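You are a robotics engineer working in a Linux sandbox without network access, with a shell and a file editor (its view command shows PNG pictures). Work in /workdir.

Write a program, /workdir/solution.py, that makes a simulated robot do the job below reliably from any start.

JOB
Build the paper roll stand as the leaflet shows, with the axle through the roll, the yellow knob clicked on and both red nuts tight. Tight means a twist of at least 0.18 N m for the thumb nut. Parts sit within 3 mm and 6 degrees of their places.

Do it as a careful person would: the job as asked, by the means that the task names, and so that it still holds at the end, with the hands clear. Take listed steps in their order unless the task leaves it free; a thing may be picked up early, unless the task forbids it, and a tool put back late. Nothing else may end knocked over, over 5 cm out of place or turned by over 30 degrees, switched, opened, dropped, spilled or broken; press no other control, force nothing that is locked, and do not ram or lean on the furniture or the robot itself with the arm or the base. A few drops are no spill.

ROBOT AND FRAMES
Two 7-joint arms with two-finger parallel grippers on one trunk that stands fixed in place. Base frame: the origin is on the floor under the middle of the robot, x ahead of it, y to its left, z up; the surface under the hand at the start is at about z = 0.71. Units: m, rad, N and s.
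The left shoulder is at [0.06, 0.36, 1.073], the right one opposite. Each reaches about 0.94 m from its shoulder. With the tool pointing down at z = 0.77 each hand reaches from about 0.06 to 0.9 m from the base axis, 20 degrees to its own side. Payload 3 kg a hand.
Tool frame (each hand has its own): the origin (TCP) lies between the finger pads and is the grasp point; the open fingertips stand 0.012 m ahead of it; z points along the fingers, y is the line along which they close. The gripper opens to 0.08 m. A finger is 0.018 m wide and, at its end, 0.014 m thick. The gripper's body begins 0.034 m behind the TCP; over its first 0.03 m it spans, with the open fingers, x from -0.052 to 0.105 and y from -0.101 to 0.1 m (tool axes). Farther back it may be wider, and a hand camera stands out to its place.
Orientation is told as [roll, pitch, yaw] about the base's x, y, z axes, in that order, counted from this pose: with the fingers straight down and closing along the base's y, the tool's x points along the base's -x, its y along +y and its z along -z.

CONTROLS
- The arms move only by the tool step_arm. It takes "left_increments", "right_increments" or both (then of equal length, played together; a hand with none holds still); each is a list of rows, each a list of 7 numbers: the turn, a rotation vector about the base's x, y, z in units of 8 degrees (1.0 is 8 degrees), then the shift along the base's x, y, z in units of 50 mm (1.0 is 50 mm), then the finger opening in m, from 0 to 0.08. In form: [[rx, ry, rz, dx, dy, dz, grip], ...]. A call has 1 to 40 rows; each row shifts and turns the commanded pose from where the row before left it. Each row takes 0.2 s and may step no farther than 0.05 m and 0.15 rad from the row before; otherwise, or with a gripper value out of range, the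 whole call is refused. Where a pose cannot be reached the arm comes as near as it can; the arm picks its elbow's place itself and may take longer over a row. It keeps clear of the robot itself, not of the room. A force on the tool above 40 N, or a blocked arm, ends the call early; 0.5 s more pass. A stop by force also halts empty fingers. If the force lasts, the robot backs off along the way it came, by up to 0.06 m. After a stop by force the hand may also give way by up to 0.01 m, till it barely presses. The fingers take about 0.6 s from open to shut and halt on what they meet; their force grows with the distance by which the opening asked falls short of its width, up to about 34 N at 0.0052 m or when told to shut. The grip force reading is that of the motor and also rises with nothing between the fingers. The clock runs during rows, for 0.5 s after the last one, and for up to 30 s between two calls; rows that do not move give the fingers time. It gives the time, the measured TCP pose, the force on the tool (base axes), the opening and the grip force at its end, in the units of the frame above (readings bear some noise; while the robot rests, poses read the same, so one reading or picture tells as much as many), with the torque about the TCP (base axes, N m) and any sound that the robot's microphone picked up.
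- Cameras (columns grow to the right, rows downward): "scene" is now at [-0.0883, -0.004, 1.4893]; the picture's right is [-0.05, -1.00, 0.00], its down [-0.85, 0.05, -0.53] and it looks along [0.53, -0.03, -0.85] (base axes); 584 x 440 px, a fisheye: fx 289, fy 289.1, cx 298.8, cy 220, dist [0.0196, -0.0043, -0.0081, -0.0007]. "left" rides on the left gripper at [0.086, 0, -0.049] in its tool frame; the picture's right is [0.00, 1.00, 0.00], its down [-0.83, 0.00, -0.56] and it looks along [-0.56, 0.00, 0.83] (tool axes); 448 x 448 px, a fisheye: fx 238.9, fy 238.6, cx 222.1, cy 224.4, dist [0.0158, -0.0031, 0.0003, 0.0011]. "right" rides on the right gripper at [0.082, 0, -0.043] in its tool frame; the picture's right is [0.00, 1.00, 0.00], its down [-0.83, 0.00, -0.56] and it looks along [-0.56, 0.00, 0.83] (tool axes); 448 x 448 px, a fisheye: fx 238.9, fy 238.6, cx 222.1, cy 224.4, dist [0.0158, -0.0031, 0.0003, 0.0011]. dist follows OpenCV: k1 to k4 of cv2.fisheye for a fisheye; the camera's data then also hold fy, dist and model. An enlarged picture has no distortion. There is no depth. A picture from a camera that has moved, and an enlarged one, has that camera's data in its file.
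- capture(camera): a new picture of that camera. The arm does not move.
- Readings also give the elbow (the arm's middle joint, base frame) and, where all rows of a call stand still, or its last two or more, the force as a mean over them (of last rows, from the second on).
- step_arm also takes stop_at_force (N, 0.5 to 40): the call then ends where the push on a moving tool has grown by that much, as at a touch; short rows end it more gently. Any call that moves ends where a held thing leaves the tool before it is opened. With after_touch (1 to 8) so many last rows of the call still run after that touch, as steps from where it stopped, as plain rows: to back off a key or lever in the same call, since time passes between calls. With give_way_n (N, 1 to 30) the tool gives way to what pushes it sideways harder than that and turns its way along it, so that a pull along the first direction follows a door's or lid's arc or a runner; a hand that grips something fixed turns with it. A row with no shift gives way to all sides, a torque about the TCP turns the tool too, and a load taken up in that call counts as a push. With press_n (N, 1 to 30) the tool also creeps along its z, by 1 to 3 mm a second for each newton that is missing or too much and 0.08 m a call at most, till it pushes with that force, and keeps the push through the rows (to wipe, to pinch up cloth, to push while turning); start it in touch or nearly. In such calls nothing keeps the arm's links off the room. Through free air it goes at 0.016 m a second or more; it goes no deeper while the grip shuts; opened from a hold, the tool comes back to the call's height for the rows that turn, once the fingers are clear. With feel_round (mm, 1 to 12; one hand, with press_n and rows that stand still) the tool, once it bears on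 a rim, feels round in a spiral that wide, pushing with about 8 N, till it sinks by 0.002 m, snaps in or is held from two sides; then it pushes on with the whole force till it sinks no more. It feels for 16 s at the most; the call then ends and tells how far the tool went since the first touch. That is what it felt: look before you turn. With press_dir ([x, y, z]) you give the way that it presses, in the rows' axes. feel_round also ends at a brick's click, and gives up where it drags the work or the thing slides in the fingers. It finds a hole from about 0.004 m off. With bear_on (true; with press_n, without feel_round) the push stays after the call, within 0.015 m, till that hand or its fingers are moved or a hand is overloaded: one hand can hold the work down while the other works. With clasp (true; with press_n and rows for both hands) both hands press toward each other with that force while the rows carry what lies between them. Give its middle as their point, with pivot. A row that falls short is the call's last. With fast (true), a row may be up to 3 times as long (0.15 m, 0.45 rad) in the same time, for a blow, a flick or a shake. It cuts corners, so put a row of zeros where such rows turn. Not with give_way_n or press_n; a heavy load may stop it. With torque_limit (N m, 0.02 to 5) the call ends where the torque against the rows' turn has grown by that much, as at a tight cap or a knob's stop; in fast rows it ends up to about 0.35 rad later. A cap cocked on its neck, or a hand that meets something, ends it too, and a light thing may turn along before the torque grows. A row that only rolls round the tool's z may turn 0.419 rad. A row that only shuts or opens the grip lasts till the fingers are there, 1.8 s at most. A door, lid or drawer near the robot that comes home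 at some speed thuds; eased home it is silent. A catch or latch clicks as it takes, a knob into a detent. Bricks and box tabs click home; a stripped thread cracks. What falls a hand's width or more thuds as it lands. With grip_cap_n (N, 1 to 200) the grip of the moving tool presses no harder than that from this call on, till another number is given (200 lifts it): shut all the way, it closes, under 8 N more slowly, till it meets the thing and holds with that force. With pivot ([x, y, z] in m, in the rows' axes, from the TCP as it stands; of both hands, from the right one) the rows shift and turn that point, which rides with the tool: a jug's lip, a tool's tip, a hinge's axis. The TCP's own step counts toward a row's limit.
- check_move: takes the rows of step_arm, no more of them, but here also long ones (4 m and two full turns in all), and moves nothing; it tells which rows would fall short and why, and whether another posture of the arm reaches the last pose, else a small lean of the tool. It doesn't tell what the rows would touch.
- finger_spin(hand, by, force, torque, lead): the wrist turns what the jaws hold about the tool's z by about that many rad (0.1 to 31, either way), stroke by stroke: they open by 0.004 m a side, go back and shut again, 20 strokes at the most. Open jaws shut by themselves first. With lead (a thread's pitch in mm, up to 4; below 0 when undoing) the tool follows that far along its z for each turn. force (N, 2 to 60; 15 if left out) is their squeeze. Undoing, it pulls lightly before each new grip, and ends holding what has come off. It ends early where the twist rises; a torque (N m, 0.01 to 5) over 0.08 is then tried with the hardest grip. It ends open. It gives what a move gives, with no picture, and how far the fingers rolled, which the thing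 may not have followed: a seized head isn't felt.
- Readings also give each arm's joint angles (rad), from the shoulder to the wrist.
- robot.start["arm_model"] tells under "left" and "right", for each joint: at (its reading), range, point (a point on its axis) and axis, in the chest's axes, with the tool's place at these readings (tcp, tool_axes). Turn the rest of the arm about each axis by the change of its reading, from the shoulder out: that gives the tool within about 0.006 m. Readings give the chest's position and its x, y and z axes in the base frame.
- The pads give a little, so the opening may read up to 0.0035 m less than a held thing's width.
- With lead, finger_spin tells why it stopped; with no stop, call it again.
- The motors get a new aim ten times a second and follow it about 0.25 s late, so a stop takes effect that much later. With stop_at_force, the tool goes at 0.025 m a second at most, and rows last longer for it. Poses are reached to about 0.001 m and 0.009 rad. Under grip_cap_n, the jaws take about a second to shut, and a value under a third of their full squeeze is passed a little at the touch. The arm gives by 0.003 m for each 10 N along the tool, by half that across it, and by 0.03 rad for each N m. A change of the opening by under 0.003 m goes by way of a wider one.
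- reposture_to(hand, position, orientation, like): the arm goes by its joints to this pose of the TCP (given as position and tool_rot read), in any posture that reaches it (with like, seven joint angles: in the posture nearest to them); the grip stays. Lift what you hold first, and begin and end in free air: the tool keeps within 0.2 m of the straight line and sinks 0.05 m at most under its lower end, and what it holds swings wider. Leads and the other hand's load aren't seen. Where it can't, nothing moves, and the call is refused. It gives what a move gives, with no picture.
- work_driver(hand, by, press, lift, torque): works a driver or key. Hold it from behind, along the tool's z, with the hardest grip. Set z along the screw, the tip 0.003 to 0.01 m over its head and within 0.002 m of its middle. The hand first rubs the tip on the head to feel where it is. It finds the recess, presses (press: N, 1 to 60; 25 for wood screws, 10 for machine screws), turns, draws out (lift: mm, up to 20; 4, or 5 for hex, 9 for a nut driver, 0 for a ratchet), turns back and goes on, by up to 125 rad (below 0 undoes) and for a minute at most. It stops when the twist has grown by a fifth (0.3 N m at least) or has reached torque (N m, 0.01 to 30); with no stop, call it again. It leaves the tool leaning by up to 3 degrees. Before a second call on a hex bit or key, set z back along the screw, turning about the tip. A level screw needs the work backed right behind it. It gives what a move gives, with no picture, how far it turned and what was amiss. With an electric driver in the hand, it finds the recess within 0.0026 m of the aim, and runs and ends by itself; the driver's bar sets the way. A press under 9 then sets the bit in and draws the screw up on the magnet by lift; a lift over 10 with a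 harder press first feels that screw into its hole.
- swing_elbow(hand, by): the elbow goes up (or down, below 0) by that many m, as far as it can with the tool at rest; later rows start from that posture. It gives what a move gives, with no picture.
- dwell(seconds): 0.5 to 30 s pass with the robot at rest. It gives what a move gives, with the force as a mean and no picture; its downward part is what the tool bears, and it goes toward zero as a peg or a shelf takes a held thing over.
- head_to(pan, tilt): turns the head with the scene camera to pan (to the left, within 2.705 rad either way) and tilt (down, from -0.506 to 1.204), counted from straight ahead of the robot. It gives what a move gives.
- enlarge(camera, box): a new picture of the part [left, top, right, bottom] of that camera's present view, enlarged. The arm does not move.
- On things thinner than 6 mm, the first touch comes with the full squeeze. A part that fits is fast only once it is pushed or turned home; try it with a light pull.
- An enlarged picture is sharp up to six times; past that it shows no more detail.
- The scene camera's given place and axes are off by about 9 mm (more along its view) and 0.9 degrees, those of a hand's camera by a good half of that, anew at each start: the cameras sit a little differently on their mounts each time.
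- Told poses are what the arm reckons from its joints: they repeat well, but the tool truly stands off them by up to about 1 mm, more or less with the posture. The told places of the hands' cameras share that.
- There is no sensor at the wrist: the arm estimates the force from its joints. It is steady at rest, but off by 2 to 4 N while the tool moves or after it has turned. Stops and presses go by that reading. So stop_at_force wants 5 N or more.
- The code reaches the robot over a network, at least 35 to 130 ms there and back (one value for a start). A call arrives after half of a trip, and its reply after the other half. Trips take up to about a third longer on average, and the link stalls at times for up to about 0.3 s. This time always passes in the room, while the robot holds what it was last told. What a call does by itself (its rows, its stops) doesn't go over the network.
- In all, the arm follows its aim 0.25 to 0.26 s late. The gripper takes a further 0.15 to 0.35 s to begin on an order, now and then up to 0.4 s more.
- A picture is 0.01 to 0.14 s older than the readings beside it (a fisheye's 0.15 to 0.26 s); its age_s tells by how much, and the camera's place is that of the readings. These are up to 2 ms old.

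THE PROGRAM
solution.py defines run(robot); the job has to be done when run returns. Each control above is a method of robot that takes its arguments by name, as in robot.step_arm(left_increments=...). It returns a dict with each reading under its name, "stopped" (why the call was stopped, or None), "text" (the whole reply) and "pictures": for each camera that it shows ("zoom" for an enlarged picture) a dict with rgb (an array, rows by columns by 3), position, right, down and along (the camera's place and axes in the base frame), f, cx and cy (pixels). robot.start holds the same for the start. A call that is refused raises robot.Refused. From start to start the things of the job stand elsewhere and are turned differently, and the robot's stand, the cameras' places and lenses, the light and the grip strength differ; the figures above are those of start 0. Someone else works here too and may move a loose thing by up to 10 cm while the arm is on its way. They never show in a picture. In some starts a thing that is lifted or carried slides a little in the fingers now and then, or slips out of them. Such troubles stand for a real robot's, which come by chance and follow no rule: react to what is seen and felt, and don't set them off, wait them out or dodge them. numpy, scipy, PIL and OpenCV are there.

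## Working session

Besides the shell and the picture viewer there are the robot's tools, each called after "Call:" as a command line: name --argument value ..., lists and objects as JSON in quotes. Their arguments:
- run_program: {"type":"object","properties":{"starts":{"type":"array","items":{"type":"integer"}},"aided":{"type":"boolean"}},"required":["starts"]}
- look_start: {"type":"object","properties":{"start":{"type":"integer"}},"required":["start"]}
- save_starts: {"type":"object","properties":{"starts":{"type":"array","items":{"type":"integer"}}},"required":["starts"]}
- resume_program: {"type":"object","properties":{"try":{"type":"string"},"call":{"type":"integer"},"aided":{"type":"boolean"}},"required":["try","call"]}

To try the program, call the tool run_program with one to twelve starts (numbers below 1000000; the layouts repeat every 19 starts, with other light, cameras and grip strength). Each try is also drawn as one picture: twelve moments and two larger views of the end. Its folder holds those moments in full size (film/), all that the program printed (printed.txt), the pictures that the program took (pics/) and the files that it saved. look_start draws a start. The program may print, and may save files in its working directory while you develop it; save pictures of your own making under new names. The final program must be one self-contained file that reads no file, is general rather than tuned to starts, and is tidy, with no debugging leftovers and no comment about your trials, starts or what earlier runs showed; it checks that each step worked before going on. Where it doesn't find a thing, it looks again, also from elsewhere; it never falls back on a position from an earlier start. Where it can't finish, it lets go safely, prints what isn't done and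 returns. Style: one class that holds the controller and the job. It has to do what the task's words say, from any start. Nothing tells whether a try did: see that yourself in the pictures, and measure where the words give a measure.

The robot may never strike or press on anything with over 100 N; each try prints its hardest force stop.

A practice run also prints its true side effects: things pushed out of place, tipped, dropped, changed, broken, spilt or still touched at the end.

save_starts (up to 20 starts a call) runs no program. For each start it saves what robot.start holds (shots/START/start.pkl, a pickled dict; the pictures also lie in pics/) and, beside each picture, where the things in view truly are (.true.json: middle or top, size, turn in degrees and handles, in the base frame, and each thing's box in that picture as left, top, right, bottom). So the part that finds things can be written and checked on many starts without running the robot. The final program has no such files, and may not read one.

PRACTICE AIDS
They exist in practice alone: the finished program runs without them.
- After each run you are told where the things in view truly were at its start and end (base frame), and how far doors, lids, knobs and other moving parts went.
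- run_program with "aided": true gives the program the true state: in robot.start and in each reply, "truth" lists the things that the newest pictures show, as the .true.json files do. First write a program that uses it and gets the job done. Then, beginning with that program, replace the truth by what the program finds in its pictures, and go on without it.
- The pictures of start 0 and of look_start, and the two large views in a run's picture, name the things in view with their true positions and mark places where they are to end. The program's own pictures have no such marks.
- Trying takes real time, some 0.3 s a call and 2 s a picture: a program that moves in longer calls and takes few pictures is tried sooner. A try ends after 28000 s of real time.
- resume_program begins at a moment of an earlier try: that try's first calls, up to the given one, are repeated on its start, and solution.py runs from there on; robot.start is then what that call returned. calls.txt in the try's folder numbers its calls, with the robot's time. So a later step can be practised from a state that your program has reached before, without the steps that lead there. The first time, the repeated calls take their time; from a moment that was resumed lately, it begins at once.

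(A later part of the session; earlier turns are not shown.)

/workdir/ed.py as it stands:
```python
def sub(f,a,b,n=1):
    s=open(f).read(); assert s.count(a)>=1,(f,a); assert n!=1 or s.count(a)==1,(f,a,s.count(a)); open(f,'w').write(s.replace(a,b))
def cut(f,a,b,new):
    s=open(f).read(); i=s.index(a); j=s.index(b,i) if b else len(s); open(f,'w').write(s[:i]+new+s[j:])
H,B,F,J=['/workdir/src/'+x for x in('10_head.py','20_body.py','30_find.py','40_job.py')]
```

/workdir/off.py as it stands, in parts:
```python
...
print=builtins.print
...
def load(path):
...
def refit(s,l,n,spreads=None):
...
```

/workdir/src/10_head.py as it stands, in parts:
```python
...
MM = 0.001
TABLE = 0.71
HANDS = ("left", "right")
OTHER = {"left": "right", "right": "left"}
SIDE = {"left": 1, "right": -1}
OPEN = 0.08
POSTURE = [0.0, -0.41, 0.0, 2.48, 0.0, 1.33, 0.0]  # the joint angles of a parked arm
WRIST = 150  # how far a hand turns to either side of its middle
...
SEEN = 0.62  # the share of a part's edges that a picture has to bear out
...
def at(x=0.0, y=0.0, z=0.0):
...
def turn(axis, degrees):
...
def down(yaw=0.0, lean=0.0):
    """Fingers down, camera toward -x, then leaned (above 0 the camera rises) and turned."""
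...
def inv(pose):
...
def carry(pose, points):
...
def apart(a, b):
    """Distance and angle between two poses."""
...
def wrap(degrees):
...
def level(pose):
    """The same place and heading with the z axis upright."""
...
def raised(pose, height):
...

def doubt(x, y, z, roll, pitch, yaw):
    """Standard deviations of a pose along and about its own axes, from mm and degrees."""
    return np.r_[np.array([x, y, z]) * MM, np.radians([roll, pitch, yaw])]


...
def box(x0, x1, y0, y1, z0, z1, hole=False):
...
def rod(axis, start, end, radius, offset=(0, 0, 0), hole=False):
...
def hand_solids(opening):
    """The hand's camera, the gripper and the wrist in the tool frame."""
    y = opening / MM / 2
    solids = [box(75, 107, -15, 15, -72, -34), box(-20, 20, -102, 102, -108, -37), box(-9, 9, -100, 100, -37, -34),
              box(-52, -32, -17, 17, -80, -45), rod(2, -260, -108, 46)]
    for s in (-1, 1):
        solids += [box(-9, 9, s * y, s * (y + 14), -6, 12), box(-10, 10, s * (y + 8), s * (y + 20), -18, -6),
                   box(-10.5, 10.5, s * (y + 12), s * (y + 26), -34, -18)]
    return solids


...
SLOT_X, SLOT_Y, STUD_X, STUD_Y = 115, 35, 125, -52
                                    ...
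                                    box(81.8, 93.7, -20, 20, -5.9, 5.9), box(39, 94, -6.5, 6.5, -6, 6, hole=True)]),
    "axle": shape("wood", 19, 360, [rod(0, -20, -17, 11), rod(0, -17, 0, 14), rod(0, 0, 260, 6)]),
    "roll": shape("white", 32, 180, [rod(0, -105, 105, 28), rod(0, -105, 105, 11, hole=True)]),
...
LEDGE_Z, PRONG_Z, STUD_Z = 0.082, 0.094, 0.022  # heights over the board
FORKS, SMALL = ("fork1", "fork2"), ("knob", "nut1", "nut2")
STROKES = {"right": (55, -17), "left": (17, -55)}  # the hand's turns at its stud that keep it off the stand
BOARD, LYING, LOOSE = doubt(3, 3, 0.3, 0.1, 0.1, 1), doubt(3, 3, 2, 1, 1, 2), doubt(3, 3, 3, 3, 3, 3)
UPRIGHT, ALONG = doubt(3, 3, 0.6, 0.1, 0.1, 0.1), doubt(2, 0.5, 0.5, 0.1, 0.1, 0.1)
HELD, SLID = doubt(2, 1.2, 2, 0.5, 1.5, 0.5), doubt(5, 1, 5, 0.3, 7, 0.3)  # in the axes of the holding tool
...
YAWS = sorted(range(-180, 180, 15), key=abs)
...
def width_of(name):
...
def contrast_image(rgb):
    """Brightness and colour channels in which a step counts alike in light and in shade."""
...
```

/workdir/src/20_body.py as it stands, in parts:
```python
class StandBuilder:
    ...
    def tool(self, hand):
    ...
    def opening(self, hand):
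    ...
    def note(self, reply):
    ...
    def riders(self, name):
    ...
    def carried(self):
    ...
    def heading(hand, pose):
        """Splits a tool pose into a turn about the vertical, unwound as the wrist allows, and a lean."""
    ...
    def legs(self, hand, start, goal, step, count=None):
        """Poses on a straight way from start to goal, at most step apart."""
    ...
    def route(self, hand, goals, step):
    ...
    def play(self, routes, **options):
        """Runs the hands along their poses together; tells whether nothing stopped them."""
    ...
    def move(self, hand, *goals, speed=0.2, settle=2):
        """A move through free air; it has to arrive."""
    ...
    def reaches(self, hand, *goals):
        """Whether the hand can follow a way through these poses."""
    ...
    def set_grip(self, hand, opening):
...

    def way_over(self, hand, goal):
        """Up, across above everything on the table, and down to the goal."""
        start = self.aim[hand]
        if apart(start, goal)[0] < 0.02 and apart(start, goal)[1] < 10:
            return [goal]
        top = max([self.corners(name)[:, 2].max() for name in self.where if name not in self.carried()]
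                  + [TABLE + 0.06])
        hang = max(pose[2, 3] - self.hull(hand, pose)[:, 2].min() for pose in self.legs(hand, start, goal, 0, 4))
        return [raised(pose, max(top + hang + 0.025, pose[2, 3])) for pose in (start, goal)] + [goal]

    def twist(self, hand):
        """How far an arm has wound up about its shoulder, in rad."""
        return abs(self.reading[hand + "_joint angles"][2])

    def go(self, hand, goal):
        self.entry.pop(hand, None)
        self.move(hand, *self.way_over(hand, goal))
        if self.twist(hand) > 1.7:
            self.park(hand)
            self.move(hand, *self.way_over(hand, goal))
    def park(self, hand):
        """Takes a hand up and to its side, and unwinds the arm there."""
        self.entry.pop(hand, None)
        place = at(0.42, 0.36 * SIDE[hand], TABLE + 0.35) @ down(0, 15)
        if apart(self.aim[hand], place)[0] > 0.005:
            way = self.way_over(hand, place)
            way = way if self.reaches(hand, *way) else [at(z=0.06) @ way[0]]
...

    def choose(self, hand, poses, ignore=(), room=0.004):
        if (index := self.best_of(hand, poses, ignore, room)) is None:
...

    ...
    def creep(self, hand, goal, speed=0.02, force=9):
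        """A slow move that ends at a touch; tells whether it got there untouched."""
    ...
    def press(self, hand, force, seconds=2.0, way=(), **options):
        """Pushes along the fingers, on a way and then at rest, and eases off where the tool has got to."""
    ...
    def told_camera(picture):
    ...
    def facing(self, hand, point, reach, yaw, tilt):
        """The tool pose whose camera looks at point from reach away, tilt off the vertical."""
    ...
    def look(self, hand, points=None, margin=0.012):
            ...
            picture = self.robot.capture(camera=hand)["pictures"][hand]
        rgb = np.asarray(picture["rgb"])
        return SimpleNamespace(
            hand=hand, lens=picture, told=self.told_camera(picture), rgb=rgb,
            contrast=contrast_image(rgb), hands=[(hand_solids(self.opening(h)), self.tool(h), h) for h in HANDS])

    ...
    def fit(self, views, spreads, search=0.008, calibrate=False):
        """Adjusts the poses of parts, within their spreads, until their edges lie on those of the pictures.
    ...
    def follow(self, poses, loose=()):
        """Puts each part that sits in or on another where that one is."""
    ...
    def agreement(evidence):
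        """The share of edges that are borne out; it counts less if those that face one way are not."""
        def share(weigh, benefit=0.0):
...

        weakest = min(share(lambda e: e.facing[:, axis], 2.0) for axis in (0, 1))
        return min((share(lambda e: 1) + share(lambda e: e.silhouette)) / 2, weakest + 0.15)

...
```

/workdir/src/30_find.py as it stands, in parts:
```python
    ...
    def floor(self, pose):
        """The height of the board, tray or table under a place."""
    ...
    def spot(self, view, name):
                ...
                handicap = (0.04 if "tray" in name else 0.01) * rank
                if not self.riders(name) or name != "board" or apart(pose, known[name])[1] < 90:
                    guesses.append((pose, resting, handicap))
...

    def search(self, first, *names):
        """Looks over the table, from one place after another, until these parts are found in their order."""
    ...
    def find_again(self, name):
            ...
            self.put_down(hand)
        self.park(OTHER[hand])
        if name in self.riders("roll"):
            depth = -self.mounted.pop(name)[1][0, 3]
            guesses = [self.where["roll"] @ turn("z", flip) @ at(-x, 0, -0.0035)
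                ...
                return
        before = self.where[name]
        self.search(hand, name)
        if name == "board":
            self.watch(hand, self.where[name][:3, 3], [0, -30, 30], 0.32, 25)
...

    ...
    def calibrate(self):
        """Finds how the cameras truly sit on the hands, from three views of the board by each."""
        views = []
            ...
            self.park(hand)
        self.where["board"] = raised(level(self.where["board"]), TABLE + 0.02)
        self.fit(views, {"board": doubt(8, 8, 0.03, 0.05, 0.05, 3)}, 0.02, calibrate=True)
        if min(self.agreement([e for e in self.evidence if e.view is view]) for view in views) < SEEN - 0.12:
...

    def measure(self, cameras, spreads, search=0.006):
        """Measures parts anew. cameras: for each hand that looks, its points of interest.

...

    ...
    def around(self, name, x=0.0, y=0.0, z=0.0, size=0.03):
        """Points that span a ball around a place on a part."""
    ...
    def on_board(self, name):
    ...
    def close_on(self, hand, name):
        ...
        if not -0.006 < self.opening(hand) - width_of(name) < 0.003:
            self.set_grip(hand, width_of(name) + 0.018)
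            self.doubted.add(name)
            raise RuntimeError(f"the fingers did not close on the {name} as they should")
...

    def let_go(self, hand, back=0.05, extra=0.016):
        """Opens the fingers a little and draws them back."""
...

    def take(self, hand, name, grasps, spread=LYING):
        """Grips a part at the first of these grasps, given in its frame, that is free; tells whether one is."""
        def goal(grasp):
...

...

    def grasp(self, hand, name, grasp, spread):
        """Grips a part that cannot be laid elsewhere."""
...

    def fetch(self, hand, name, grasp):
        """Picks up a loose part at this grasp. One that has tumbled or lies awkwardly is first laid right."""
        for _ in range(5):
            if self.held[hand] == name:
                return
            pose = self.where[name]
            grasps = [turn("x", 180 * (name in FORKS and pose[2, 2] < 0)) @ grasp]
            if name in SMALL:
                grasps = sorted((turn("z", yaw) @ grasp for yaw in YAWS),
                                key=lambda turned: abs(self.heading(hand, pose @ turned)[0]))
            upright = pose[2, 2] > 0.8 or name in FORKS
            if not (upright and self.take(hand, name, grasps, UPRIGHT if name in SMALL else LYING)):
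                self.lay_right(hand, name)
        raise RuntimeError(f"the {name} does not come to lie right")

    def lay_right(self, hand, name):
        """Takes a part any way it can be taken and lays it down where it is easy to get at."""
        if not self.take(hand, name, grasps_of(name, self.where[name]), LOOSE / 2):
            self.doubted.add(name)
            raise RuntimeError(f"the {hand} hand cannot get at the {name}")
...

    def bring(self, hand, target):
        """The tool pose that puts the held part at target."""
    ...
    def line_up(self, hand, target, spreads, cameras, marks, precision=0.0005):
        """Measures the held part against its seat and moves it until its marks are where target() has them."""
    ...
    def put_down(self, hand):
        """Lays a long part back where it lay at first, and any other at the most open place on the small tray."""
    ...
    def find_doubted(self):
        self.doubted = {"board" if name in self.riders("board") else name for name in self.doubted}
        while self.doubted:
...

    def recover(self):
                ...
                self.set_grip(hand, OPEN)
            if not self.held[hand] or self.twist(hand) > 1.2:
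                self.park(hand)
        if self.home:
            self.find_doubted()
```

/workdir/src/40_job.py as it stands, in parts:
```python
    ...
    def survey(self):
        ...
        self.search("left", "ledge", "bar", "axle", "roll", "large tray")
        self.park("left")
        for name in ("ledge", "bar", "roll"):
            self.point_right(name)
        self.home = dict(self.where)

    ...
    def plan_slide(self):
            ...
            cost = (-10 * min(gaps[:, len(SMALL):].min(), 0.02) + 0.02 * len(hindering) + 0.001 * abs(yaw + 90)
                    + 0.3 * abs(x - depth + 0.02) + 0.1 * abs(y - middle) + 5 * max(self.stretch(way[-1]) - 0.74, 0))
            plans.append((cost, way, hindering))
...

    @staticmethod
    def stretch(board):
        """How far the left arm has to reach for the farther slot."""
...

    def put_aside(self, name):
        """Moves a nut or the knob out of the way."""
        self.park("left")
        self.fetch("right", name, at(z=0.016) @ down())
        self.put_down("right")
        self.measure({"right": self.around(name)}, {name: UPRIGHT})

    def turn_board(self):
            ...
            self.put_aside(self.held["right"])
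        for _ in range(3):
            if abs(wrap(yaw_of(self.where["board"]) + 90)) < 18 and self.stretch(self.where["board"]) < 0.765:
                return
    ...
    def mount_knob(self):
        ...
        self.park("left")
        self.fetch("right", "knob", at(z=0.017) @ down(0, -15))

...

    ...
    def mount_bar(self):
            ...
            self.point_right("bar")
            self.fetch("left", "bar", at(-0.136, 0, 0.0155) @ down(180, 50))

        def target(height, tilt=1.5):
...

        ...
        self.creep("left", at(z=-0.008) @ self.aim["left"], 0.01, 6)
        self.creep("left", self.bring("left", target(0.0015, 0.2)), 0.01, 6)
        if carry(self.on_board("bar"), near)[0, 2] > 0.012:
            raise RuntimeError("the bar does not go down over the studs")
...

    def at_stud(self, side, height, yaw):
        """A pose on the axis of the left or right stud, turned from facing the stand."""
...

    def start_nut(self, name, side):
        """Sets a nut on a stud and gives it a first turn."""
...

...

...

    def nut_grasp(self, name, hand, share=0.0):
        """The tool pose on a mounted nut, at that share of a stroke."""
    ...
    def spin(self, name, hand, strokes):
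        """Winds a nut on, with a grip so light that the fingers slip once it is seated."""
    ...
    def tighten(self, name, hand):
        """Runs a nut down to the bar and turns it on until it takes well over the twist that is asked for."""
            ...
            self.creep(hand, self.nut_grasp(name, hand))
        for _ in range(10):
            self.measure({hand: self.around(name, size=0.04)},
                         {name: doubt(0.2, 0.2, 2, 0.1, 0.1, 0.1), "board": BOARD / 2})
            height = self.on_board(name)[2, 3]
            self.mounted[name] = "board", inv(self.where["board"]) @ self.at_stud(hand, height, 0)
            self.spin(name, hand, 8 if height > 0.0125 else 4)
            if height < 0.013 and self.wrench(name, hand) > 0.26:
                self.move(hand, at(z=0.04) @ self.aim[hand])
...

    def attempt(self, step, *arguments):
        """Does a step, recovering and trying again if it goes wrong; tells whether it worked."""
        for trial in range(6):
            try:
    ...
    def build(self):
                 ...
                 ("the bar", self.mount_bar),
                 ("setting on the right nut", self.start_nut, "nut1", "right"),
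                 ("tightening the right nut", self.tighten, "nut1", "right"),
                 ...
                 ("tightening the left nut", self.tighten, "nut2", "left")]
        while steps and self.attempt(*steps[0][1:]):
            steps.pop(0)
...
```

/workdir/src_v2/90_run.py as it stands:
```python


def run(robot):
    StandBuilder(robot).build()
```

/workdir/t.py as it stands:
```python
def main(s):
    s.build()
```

```bash
cd /workdir && rm -rf src_v3 && cp -r src src_v3 && cat > e1.py <<'E'
from ed import *
# --- head
sub(H,"POSTURE = [0.0, -0.41, 0.0, 2.48, 0.0, 1.33, 0.0]  # the joint angles of a parked arm",
 "POSTURE = [-0.41, 0.0, 2.48, 0.0, 1.33, 0.0]  # the joint angles of a parked arm, but for the first")
sub(H,'''    """The hand's camera, the gripper and the wrist in the tool frame."""
    y = opening / MM / 2
    solids = [box(75, 107, -15, 15, -72, -34), box(-20, 20, -102, 102, -108, -37), box(-9, 9, -100, 100, -37, -34),
              box(-52, -32, -17, 17, -80, -45), rod(2, -260, -108, 46)]''',
'''    """The room that the fingers close on, the hand's camera, the gripper and the wrist in the tool frame."""
    y = opening / MM / 2
    solids = [box(-9, 9, -y, y, -6, 12), box(75, 107, -15, 15, -72, -34), box(-20, 20, -102, 102, -108, -37),
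              box(-9, 9, -100, 100, -37, -34), box(-52, -32, -17, 17, -80, -45), rod(2, -260, -108, 46)]''')
sub(H,"rod(0, 0, 260, 6)]","rod(0, 0, 260.7, 6)]")
sub(H,"BOARD, LYING, LOOSE = doubt(3, 3, 0.3, 0.1, 0.1, 1), doubt(3, 3, 2, 1, 1, 2), doubt(3, 3, 3, 3, 3, 3)",
      "BOARD, LYING, LOOSE = doubt(3, 3, 0.3, 0.1, 0.1, 1), doubt(3, 3, 2, 1, 1, 2), doubt(3, 3, 3, 3, 3, 3)")
sub(H,"UPRIGHT, ALONG = doubt(3, 3, 0.6, 0.1, 0.1, 0.1), doubt(2, 0.5, 0.5, 0.1, 0.1, 0.1)",
      "RESTING, ALONG = doubt(3, 3, 0.2, 0.1, 0.1, 2), doubt(2, 0.5, 0.5, 0.1, 0.1, 0.1)")
sub(H,'''def doubt(x, y''','''def squares(points):
    """The indices of points in a map of 200 by 200 squares of 1 cm."""
    return tuple(np.clip(((points[:, :2] + [0.5, 1.0]) * 100).astype(int), 0, 199).T)


def doubt(x, y''')
# --- body
cut(B,"    def way_over(","    def twist(",'''    def way_over(self, hand, goal):
        """Up, across above everything on the table, and down to the goal.

        A nut or the knob goes only as high as the things along its way demand, so that it cannot fall far."""
        start = self.aim[hand]
        if apart(start, goal)[0] < 0.02 and apart(start, goal)[1] < 10:
            return [goal]
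        skyline, low = np.full((200, 200), TABLE + 0.02), self.held[hand] in SMALL
        for points in map(self.corners, set(self.where) - set(self.carried())):
            np.maximum.at(skyline, squares(points), points[:, 2].max())
        skyline = maximum_filter(skyline, 7) if low else np.full_like(skyline, max(skyline.max(), TABLE + 0.06))
        way, heights = [start, *self.legs(hand, start, goal, 0.04)], []
        for pose in way:
            hull = self.hull(hand, pose)
            heights.append(pose[2, 3] + 0.025 + (skyline[squares(hull)] - hull[:, 2]).max())
        stations = zip(way, maximum_filter(heights, 3)) if low else product((start, goal), [max(heights)])
        return [raised(pose, max(height, pose[2, 3])) for pose, height in stations] + [goal]

''')
cut(B,"        place = at(0.42, 0.36 * SIDE[hand]","    def choose(",'''        outward = 0.6 * SIDE[hand]
        place = at(0.06, 0.36 * SIDE[hand], 1.06) @ turn("z", np.degrees(outward)) @ at(0.36) @ down(0, 15)
        if apart(self.aim[hand], place)[0] > 0.005:
            way = self.way_over(hand, place)
            way = way if self.reaches(hand, *way) else [at(z=0.06) @ way[0]]
            if not self.play({hand: self.route(hand, way, 0.04) + way[-1:] * 2}):
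                raise RuntimeError(f"the {hand} hand met something")
        if apart(self.tool(hand), place)[0] > 0.005 or self.twist(hand) > 0.6:
            self.note(self.robot.reposture_to(hand=hand, position=place[:3, 3].tolist(), like=[-outward, *POSTURE],
                                              orientation=[0.0, np.radians(15), outward]))
            self.aim[hand] = self.tool(hand)

''')
sub(B,"ignore=(), room=0.004)","ignore=(), room=0.003)",2)
sub(B,'''        rgb = np.asarray(picture["rgb"])
        return SimpleNamespace(
            hand=hand, lens=picture, told=self.told_camera(picture), rgb=rgb,
            contrast=contrast_image(rgb), hands=[(hand_solids(self.opening(h)), self.tool(h), h) for h in HANDS])''',
'''        rgb = np.asarray(picture["rgb"])
        return SimpleNamespace(
            hand=hand, lens=picture, told=self.told_camera(picture), rgb=rgb, contrast=contrast_image(rgb),
            hands=[(hand_solids(self.opening(h))[1:], self.tool(h), h) for h in HANDS])''')
sub(B,"weakest = min(share(lambda e: e.facing[:, axis], 2.0) for axis in (0, 1))",
      "weakest = min(share(lambda e: e.facing[:, axis] * (0.4 + 0.6 * e.silhouette), 2.0) for axis in (0, 1))")
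# --- find
sub(F,'''if not self.riders(name) or name != "board" or apart(pose, known[name])[1] < 90:''',
      '''if name != "board" or not self.home or apart(pose, known[name])[1] < 90:''')
cut(F,'''        self.where["board"] = raised(level(self.where["board"]), TABLE + 0.02)
        self.fit(views, {"board": doubt(8''',"    def measure(",'''        board, results = raised(level(self.where["board"]), TABLE + 0.02), []
        for flip in (0, 180):
            self.where["board"], self.correction = board @ turn("z", flip), dict.fromkeys(HANDS, np.eye(4))
            self.fit(views, {"board": doubt(8, 8, 0.03, 0.05, 0.05, 3)}, 0.02, calibrate=True)
            shares = [self.agreement([e for e in self.evidence if e.view is view]) for view in views]
            results.append((shares, self.where["board"], self.correction))
        shares, self.where["board"], self.correction = max(results, key=lambda result: sum(result[0]))
        if min(shares) < SEEN - 0.12:
            raise RuntimeError("the board does not show alike in all pictures")

''')
sub(F,'''"""Finds how the cameras truly sit on the hands, from three views of the board by each."""''',
      '''"""Finds how the cameras truly sit on the hands and which way round the board lies, from six views of it."""''')
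sub(F,'''        before = self.where[name]
        self.search(hand, name)''','''        before = self.where[name]
        self.mounted.pop(name, None)
        self.search(hand, name)''')
sub(F,"def take(self, hand, name, grasps, spread=LYING):","def take(self, hand, name, grasps, spread):")
sub(F,'''        self.set_grip(hand, width_of(name) + 0.018)
        if (index''','''        self.set_grip(hand, width_of(name) + 0.011)
        if (index''')
cut(F,"    def fetch(","    def lay_right(",'''    def fetch(self, hand, name, grasp):
        """Picks up a loose part at this grasp. One that has tumbled or lies awkwardly is first laid right."""
        for _ in range(5):
            if self.held[hand] == name:
                return
            self.park(OTHER[hand])
            pose = self.where[name]
            grasps = [turn("x", 180 * (name in FORKS and pose[2, 2] < 0)) @ grasp]
            upright = pose[2, 2] > 0.8 or name in FORKS
            if name in SMALL and upright:
                if abs(pose[2, 3] - self.floor(pose)) < 0.005:
                    pose = self.where[name] = raised(level(pose), self.floor(pose))
                yaws = sorted(YAWS, key=lambda yaw: abs(self.heading(hand, pose @ turn("z", yaw) @ grasp)[0]))
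                grasps = [at(z=height) @ turn("z", yaw) @ grasp for height in (0, 0.005) for yaw in yaws]
            if not (upright and self.take(hand, name, grasps, RESTING)):
                self.lay_right(hand, name)
        raise RuntimeError(f"the {name} does not come to lie right")

''')
sub(F,'''        self.doubted = {"board" if name in self.riders("board") else name for name in self.doubted}''',
      '''        fixed = set(self.riders("board")) - set(NUTS)
        self.doubted = {"board" if name in fixed else name for name in self.doubted}''')
cut(F,"            if not self.held[hand] or self.twist(hand) > 1.2:",None,'''            if not self.held[hand] or self.twist(hand) > 1.2:
                try:
                    self.park(hand)
                except self.robot.Refused:
                    self.park(OTHER[hand])
                    self.park(hand)
        if self.home:
            self.find_doubted()
        for hand in HANDS:
            if not self.held[hand]:
                self.park(hand)
''')
sub(H,'''FORKS, SMALL = ("fork1", "fork2"), ("knob", "nut1", "nut2")''','''FORKS, NUTS, SMALL = ("fork1", "fork2"), ("nut1", "nut2"), ("knob", "nut1", "nut2")''')
# --- job
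sub(J,"0.1 * abs(y - middle) + 5 * max(self.stretch(way[-1]) - 0.74, 0))","0.1 * abs(y - middle) + 2 * self.strain(way[-1]))")
cut(J,"    def stretch(board):","    def put_aside(",'''    def strain(board):
        """By how much a board lies too far off for the second side piece, or too near for the nuts."""
        def reach(hand, x, y):
            return np.linalg.norm(carry(board, [x * MM, y * MM, 0])[:2] - [0.06, 0.36 * SIDE[hand]])

        return max(reach("left", SLOT_X, SLOT_Y) - 0.74,
                   *(0.36 - reach(hand, -SIDE[hand] * STUD_X, STUD_Y) for hand in HANDS), 0)

''')
sub(J,'''self.stretch(self.where["board"]) < 0.765''','''self.strain(self.where["board"]) < 0.025''')
sub(J,"        for _ in range(3):\n            if abs(wrap(yaw_of","        for _ in range(4):\n            if abs(wrap(yaw_of")
sub(J,'''        self.park("left")
        self.fetch("right", name, at(z=0.016) @ down())
        self.put_down("right")
        self.measure({"right": self.around(name)}, {name: UPRIGHT})''','''        self.fetch("right", name, at(z=0.016) @ down())
        self.put_down("right")
        self.measure({"right": self.around(name)}, {name: RESTING})''')
sub(J,'''        self.park("left")
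        self.fetch("right", "knob",''','''        self.fetch("right", "knob",''')
sub(J,'''            self.fetch("left", "bar", at(-0.136, 0, 0.0155) @ down(180, 50))
''','''            self.fetch("left", "bar", at(-0.133, 0, 0.0105) @ down(180, 50))
            self.move("left", at(z=0.04) @ self.aim["left"], speed=0.1)
        self.measure({"left": None}, {"bar": HELD})
        if abs(self.in_hand["left"][2, 0] - np.sin(np.radians(50))) > 0.08:
            self.doubted.add("bar")
            raise RuntimeError("the bar has tipped in the fingers")
''')
sub(J,"target(0.0015, 0.2)), 0.01, 6)","target(0.001, 1.3)), 0.01, 6)")
sub(J,"near)[0, 2] > 0.012:","near)[0, 2] > 0.014:")
cut(J,"    def start_nut(","    def nut_grasp(",'''    def off_stud(self, name, side):
        return np.linalg.norm((self.where[name] - self.at_stud(side, 0, 0))[:2, 3])

    def start_nut(self, name, side):
        """Sets a nut on a stud and gives it a first turn.

        One camera judges badly how far off the nut is; if that comes to rest on top of the stud, the touch tells."""
        def target(gap=0.012):
            return self.at_stud(side, STUD_Z + gap, STROKES[side][0])

        def height():
            return self.on_board(name)[2, 3] - STUD_Z

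        self.fetch("right", name, at(z=0.016) @ down())
        self.go("right", self.bring("right", target(0.032)))
        self.measure({"right": None}, {"board": BOARD})
        self.move("right", self.bring("right", target()), speed=0.05)
        self.line_up("right", target, {name: HELD / 2, "board": BOARD / 2},
                     {"right": self.around(name, z=-0.015, size=0.045)}, [[0, 0, 0]], 0.0004)
        self.creep("right", at(z=-0.009) @ self.aim["right"])
        self.press("right", 5, 1.2)
        if height() > -0.003 and abs(height()) > 0.0006:
            sight = self.in_hand["right"][:3, 3] - (self.mount["right"] @ self.correction["right"])[:3, 3]
            self.in_hand["right"] = at(*sight * height() / sight[2]) @ self.in_hand["right"]
            self.move("right", at(z=0.004) @ self.aim["right"], speed=0.03)
            self.move("right", self.bring("right", target(0.003)), speed=0.03, settle=3)
            self.press("right", 5, 1.2)
        self.press("right", 4, 0.6, [self.bring("right", self.where[name] @ turn("z", -10 * k)) for k in range(1, 6)])
        if height() > -0.003:
            self.press("right", 6, 1, feel_round=3)
        if not -0.009 < height() < -0.003 or self.off_stud(name, side) > 0.0045:
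            raise RuntimeError(f"the {name} does not go over its stud")
        self.let_go("right", 0, 0.008)

''')
cut(J,"        for _ in range(10):\n            self.measure({hand: self.around(name, size=0.04)}","            self.spin(name",'''        for _ in range(10):
            self.mounted[name] = "board", inv(self.where["board"]) @ self.at_stud(hand, self.on_board(name)[2, 3], 0)
            self.follow(self.where)
            self.measure({hand: self.around(name, size=0.04)},
                         {name: doubt(0.2, 0.2, 2, 0.1, 0.1, 0.1), "board": BOARD / 2})
            height = self.on_board(name)[2, 3]
''')
sub(J,'''        for _ in range(10):
            self.mounted[name] = "board", inv(self.where["board"]) @ self.at_stud(hand, self.on_board(name)[2, 3], 0)
            self.follow(self.where)
''','''        for _ in range(10):
            self.mount_on_stud(name, hand)
''')
sub(J,'''            height = self.on_board(name)[2, 3]
            self.spin''','''            height = self.mount_on_stud(name, hand)
            self.spin''')
sub(J,'''        for _ in range(10):
            self.mount_on_stud(name, hand)
''','''        for _ in range(10):
''')
sub(J,'''        self.park(OTHER[hand])
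        self.set_grip(hand, 0.04)
''','''        self.mount_on_stud(name, hand)
        self.park(OTHER[hand])
        self.set_grip(hand, 0.04)
''')
sub(J,'''    def nut_grasp(''','''    def mount_on_stud(self, name, side):
        """Counts a nut as sitting on the axis of its stud; returns its height there."""
        height = self.on_board(name)[2, 3]
        self.where[name] = self.at_stud(side, height, 0)
        self.mounted[name] = "board", self.on_board(name)
        return height

    def nut_grasp(''')
sub(J,'''    def attempt(self''','''    def mount_nut(self, name, side):
        if self.held["right"] or self.off_stud(name, side) > 0.006:
            self.start_nut(name, side)
        self.tighten(name, side)

    def attempt(self''')
cut(J,'''                 ("setting on the right nut"''',"        while steps",'''                 ("the right nut", self.mount_nut, "nut1", "right"),
                 ("the left nut", self.mount_nut, "nut2", "left")]
''')
sub(J,"for trial in range(6):","for trial in range(7):")
E
python3 e1.py && python3 build.py && python3 lint.py && python3 - <<'E'
exec(open('/workdir/off.py').read())
g=at(-0.133, 0, 0.0105) @ down(180, 50); print(inv(g)[:3,:3])
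for r,ns in (('026_start10',(77,80,87,97,107)),('026_start3',(58,60)),('026_start11',(1,))):
    s,l=load('runs/'+r)
    for n in ns: print(r,n,refit(s,l,n))
f=l['fits'][0]; f['where']['board']=f['where']['board']@turn('z',180); print(refit(s,l,1))
E
```

```text
undefined set()
unused set()
no attr set()
1604 lines
[[ 0.64 -0.    0.77]
 [-0.   -1.    0.  ]
 [ 0.77 -0.   -0.64]]
026_start10 77 {'knob': np.float64(0.7833744002296954), 'axle': np.float64(0.6456744951533138)}
026_start10 80 {'knob': np.float64(0.7776816477579522), 'axle': np.float64(0.6599789343219726)}
026_start10 87 {'knob': np.float64(0.7421093947324281), 'axle': np.float64(0.6539691907680861)}
026_start10 97 {'knob': np.float64(0.7826129801254269), 'axle': np.float64(0.6541152438077908)}
026_start10 107 {'knob': np.float64(0.7142719652687796), 'axle': np.float64(0.657723892920619)}
026_start3 58 {'roll': np.float64(0.43926639276047263)}
026_start3 60 {'roll': np.float64(0.5468266340422452)}
026_start11 1 {'board': np.float64(0.7887467407014358)}
{'board': np.float64(0.8495925726909777)}
```

```bash
cd /workdir && cat > e1.py <<'E'
from ed import *
sub(J,"np.sin(np.radians(50))) > 0.08","np.sin(np.radians(50))) > 0.06")
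cut(J,'''        self.press("right", 5, 1.2)
        if height() > -0.003 and''','''        if not -0.009''','''        if not screw_on():
            sight = self.in_hand["right"][:3, 3] - (self.mount["right"] @ self.correction["right"])[:3, 3]
            self.in_hand["right"] = at(*sight * height() / sight[2]) @ self.in_hand["right"]
            self.move("right", at(z=0.005) @ self.aim["right"], speed=0.03)
            self.move("right", self.bring("right", target(0.003)), speed=0.1, settle=3)
            if not screw_on():
                self.press("right", 6, 1, feel_round=3)
''')
sub(J,'''            return self.on_board(name)[2, 3] - STUD_Z

''','''            return self.on_board(name)[2, 3] - STUD_Z

        def screw_on():
            self.press("right", 5, 1.2)
            self.press("right", 4, 0.6, [self.bring("right", self.where[name] @ turn("z", -angle))
                                         for angle in range(10, 51, 10)])
            return height() < -0.003

''')
E
python3 e1.py && python3 build.py && python3 lint.py; sed -n '/def start_nut/,/def attempt/p' src/40_job.py
```

```text
undefined set()
unused set()
no attr set()
1607 lines
    def start_nut(self, name, side):
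        """Sets a nut on a stud and gives it a first turn.

        One camera judges badly how far off the nut is; if that comes to rest on top of the stud, the touch tells."""
        def target(gap=0.012):
            return self.at_stud(side, STUD_Z + gap, STROKES[side][0])

        def height():
            return self.on_board(name)[2, 3] - STUD_Z

        def screw_on():
            self.press("right", 5, 1.2)
            self.press("right", 4, 0.6, [self.bring("right", self.where[name] @ turn("z", -angle))
                                         for angle in range(10, 51, 10)])
            return height() < -0.003

        self.fetch("right", name, at(z=0.016) @ down())
        self.go("right", self.bring("right", target(0.032)))
        self.measure({"right": None}, {"board": BOARD})
        self.move("right", self.bring("right", target()), speed=0.05)
        self.line_up("right", target, {name: HELD / 2, "board": BOARD / 2},
                     {"right": self.around(name, z=-0.015, size=0.045)}, [[0, 0, 0]], 0.0004)
        self.creep("right", at(z=-0.009) @ self.aim["right"])
        if not screw_on():
            sight = self.in_hand["right"][:3, 3] - (self.mount["right"] @ self.correction["right"])[:3, 3]
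            self.in_hand["right"] = at(*sight * height() / sight[2]) @ self.in_hand["right"]
            self.move("right", at(z=0.005) @ self.aim["right"], speed=0.03)
            self.move("right", self.bring("right", target(0.003)), speed=0.1, settle=3)
            if not screw_on():
                self.press("right", 6, 1, feel_round=3)
        if not -0.009 < height() < -0.003 or self.off_stud(name, side) > 0.0045:
            raise RuntimeError(f"the {name} does not go over its stud")
        self.let_go("right", 0, 0.008)

    def mount_on_stud(self, name, side):
        """Counts a nut as sitting on the axis of its stud; returns its height there."""
        height = self.on_board(name)[2, 3]
        self.where[name] = self.at_stud(side, height, 0)
        self.mounted[name] = "board", self.on_board(name)
        return height

    def nut_grasp(self, name, hand, share=0.0):
        """The tool pose on a mounted nut, at that share of a stroke."""
        height = 0.012 + max(self.on_board(name)[2, 3], 0.014) - 0.0006 * share
        return self.at_stud(hand, height, np.interp(share, (0, 1), STROKES[hand])) @ down()

    def spin(self, name, hand, strokes):
        """Winds a nut on, with a grip so light that the fingers slip once it is seated."""
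        self.move(hand, self.nut_grasp(name, hand), settle=1)
        poses = [self.aim[hand] @ turn("z", 24 * k) for k in range(4)]
        stroke = [0.0, *poses[1:], poses[3], 0.036, *poses[2::-1], poses[0]]
        if not self.play({hand: stroke * strokes}, grip_cap_n=10):
            raise RuntimeError(f"the {name} cannot be turned")

    def wrench(self, name, hand):
        """Turns a nut in small steps with the hardest grip until it resists; returns the twist that it took."""
        self.move(hand, self.nut_grasp(name, hand), settle=1)
        self.set_grip(hand, 0.0)
        openings, twists = [], [0.0, 0.0]
        for _ in range(12):
            if not self.play({hand: [self.aim[hand] @ turn("z", 6)] * 2}) or self.opening(hand) < 0.022:
                raise RuntimeError(f"the {name} cannot be turned")
            openings.append(self.opening(hand))
            twists.append(self.reading[hand + "_wrist_torque"][2])
            forced_open = openings[-1] - min(openings) > 0.0007 and twists[-1] > 0.3
            if forced_open or np.mean(twists[-3:]) > 0.42:
                break
        self.set_grip(hand, 0.036)
        return twists[-1] - self.reading[hand + "_wrist_torque"][2]

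    def tighten(self, name, hand):
        """Runs a nut down to the bar and turns it on until it takes well over the twist that is asked for."""
        self.mount_on_stud(name, hand)
        self.park(OTHER[hand])
        self.set_grip(hand, 0.04)
        if apart(self.aim[hand], self.nut_grasp(name, hand))[0] > 0.02:
            self.go(hand, at(z=0.025) @ self.nut_grasp(name, hand))
            self.measure({hand: None}, {"board": BOARD})
            self.creep(hand, self.nut_grasp(name, hand))
        for _ in range(10):
            self.measure({hand: self.around(name, size=0.04)},
                         {name: doubt(0.2, 0.2, 2, 0.1, 0.1, 0.1), "board": BOARD / 2})
            height = self.mount_on_stud(name, hand)
            self.spin(name, hand, 8 if height > 0.0125 else 4)
            if height < 0.013 and self.wrench(name, hand) > 0.26:
                self.move(hand, at(z=0.04) @ self.aim[hand])
                return
        raise RuntimeError(f"the {name} does not get tight")

    def mount_nut(self, name, side):
        if self.held["right"] or self.off_stud(name, side) > 0.006:
            self.start_nut(name, side)
        self.tighten(name, side)

    def attempt(self, step, *arguments):
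```

```bash
cd /workdir && python3 build.py t.py && python3 o14.py 2>&1 | tail -5
```

```text
1 9s fork1 [0, -2, 1]; fork2 [2, -1, 0]; small tray [1, 1, 0]; knob [0, 0, 0]; nut1 [0, 0, 0]; nut2 MISSING; ledge MISSING; bar MISSING; axle MISSING; roll MISSING; large tray MISSING
2 19s fork1 [-1, -3, 0]; fork2 [-1, -3, 0]; small tray [0, 0, 0]; knob [-1, -1, 1]; nut1 [0, -1, 0]; nut2 [0, -1, 0]; ledge [0, -3, 0]; bar [0, -2, 0]; axle [1, -1, 0]; roll [0, -2, 1]; large tray [2, 0, 0]
5 17s fork1 [-1, -1, 1]; fork2 [-1, -1, 1]; small tray [1, -1, -1]; knob [-2, 2, 0]; nut1 [-1, -1, 0]; nut2 [-1, 0, 0]; ledge [-1, -1, 0]; bar [-1, 0, 1]; axle [-1, 0, 0]; roll [-1, 0, 1]; large tray [-4, -1, 0]
6 18s fork1 [-1, -2, 1]; fork2 [0, -2, 0]; small tray [-36, -45, -5]; knob [0, 1, 0]; nut1 [0, 0, 0]; nut2 [0, 0, 0]; ledge [-2, -1, 0]; bar [-2, -1, 1]; axle [-2, 0, 0]; roll [-2, -1, 1]; large tray [-5, 0, 0]
7 18s fork1 [0, -3, 1]; fork2 [0, -3, 1]; small tray [1, -1, -1]; knob [2, -1, 0]; nut1 [0, 0, 0]; nut2 [-1, -1, 0]; ledge [-2, -2, 0]; bar [-1, 0, 1]; axle [0, 0, 1]; roll [-1, -1, 3]; large tray [-3, 1, 0]
```

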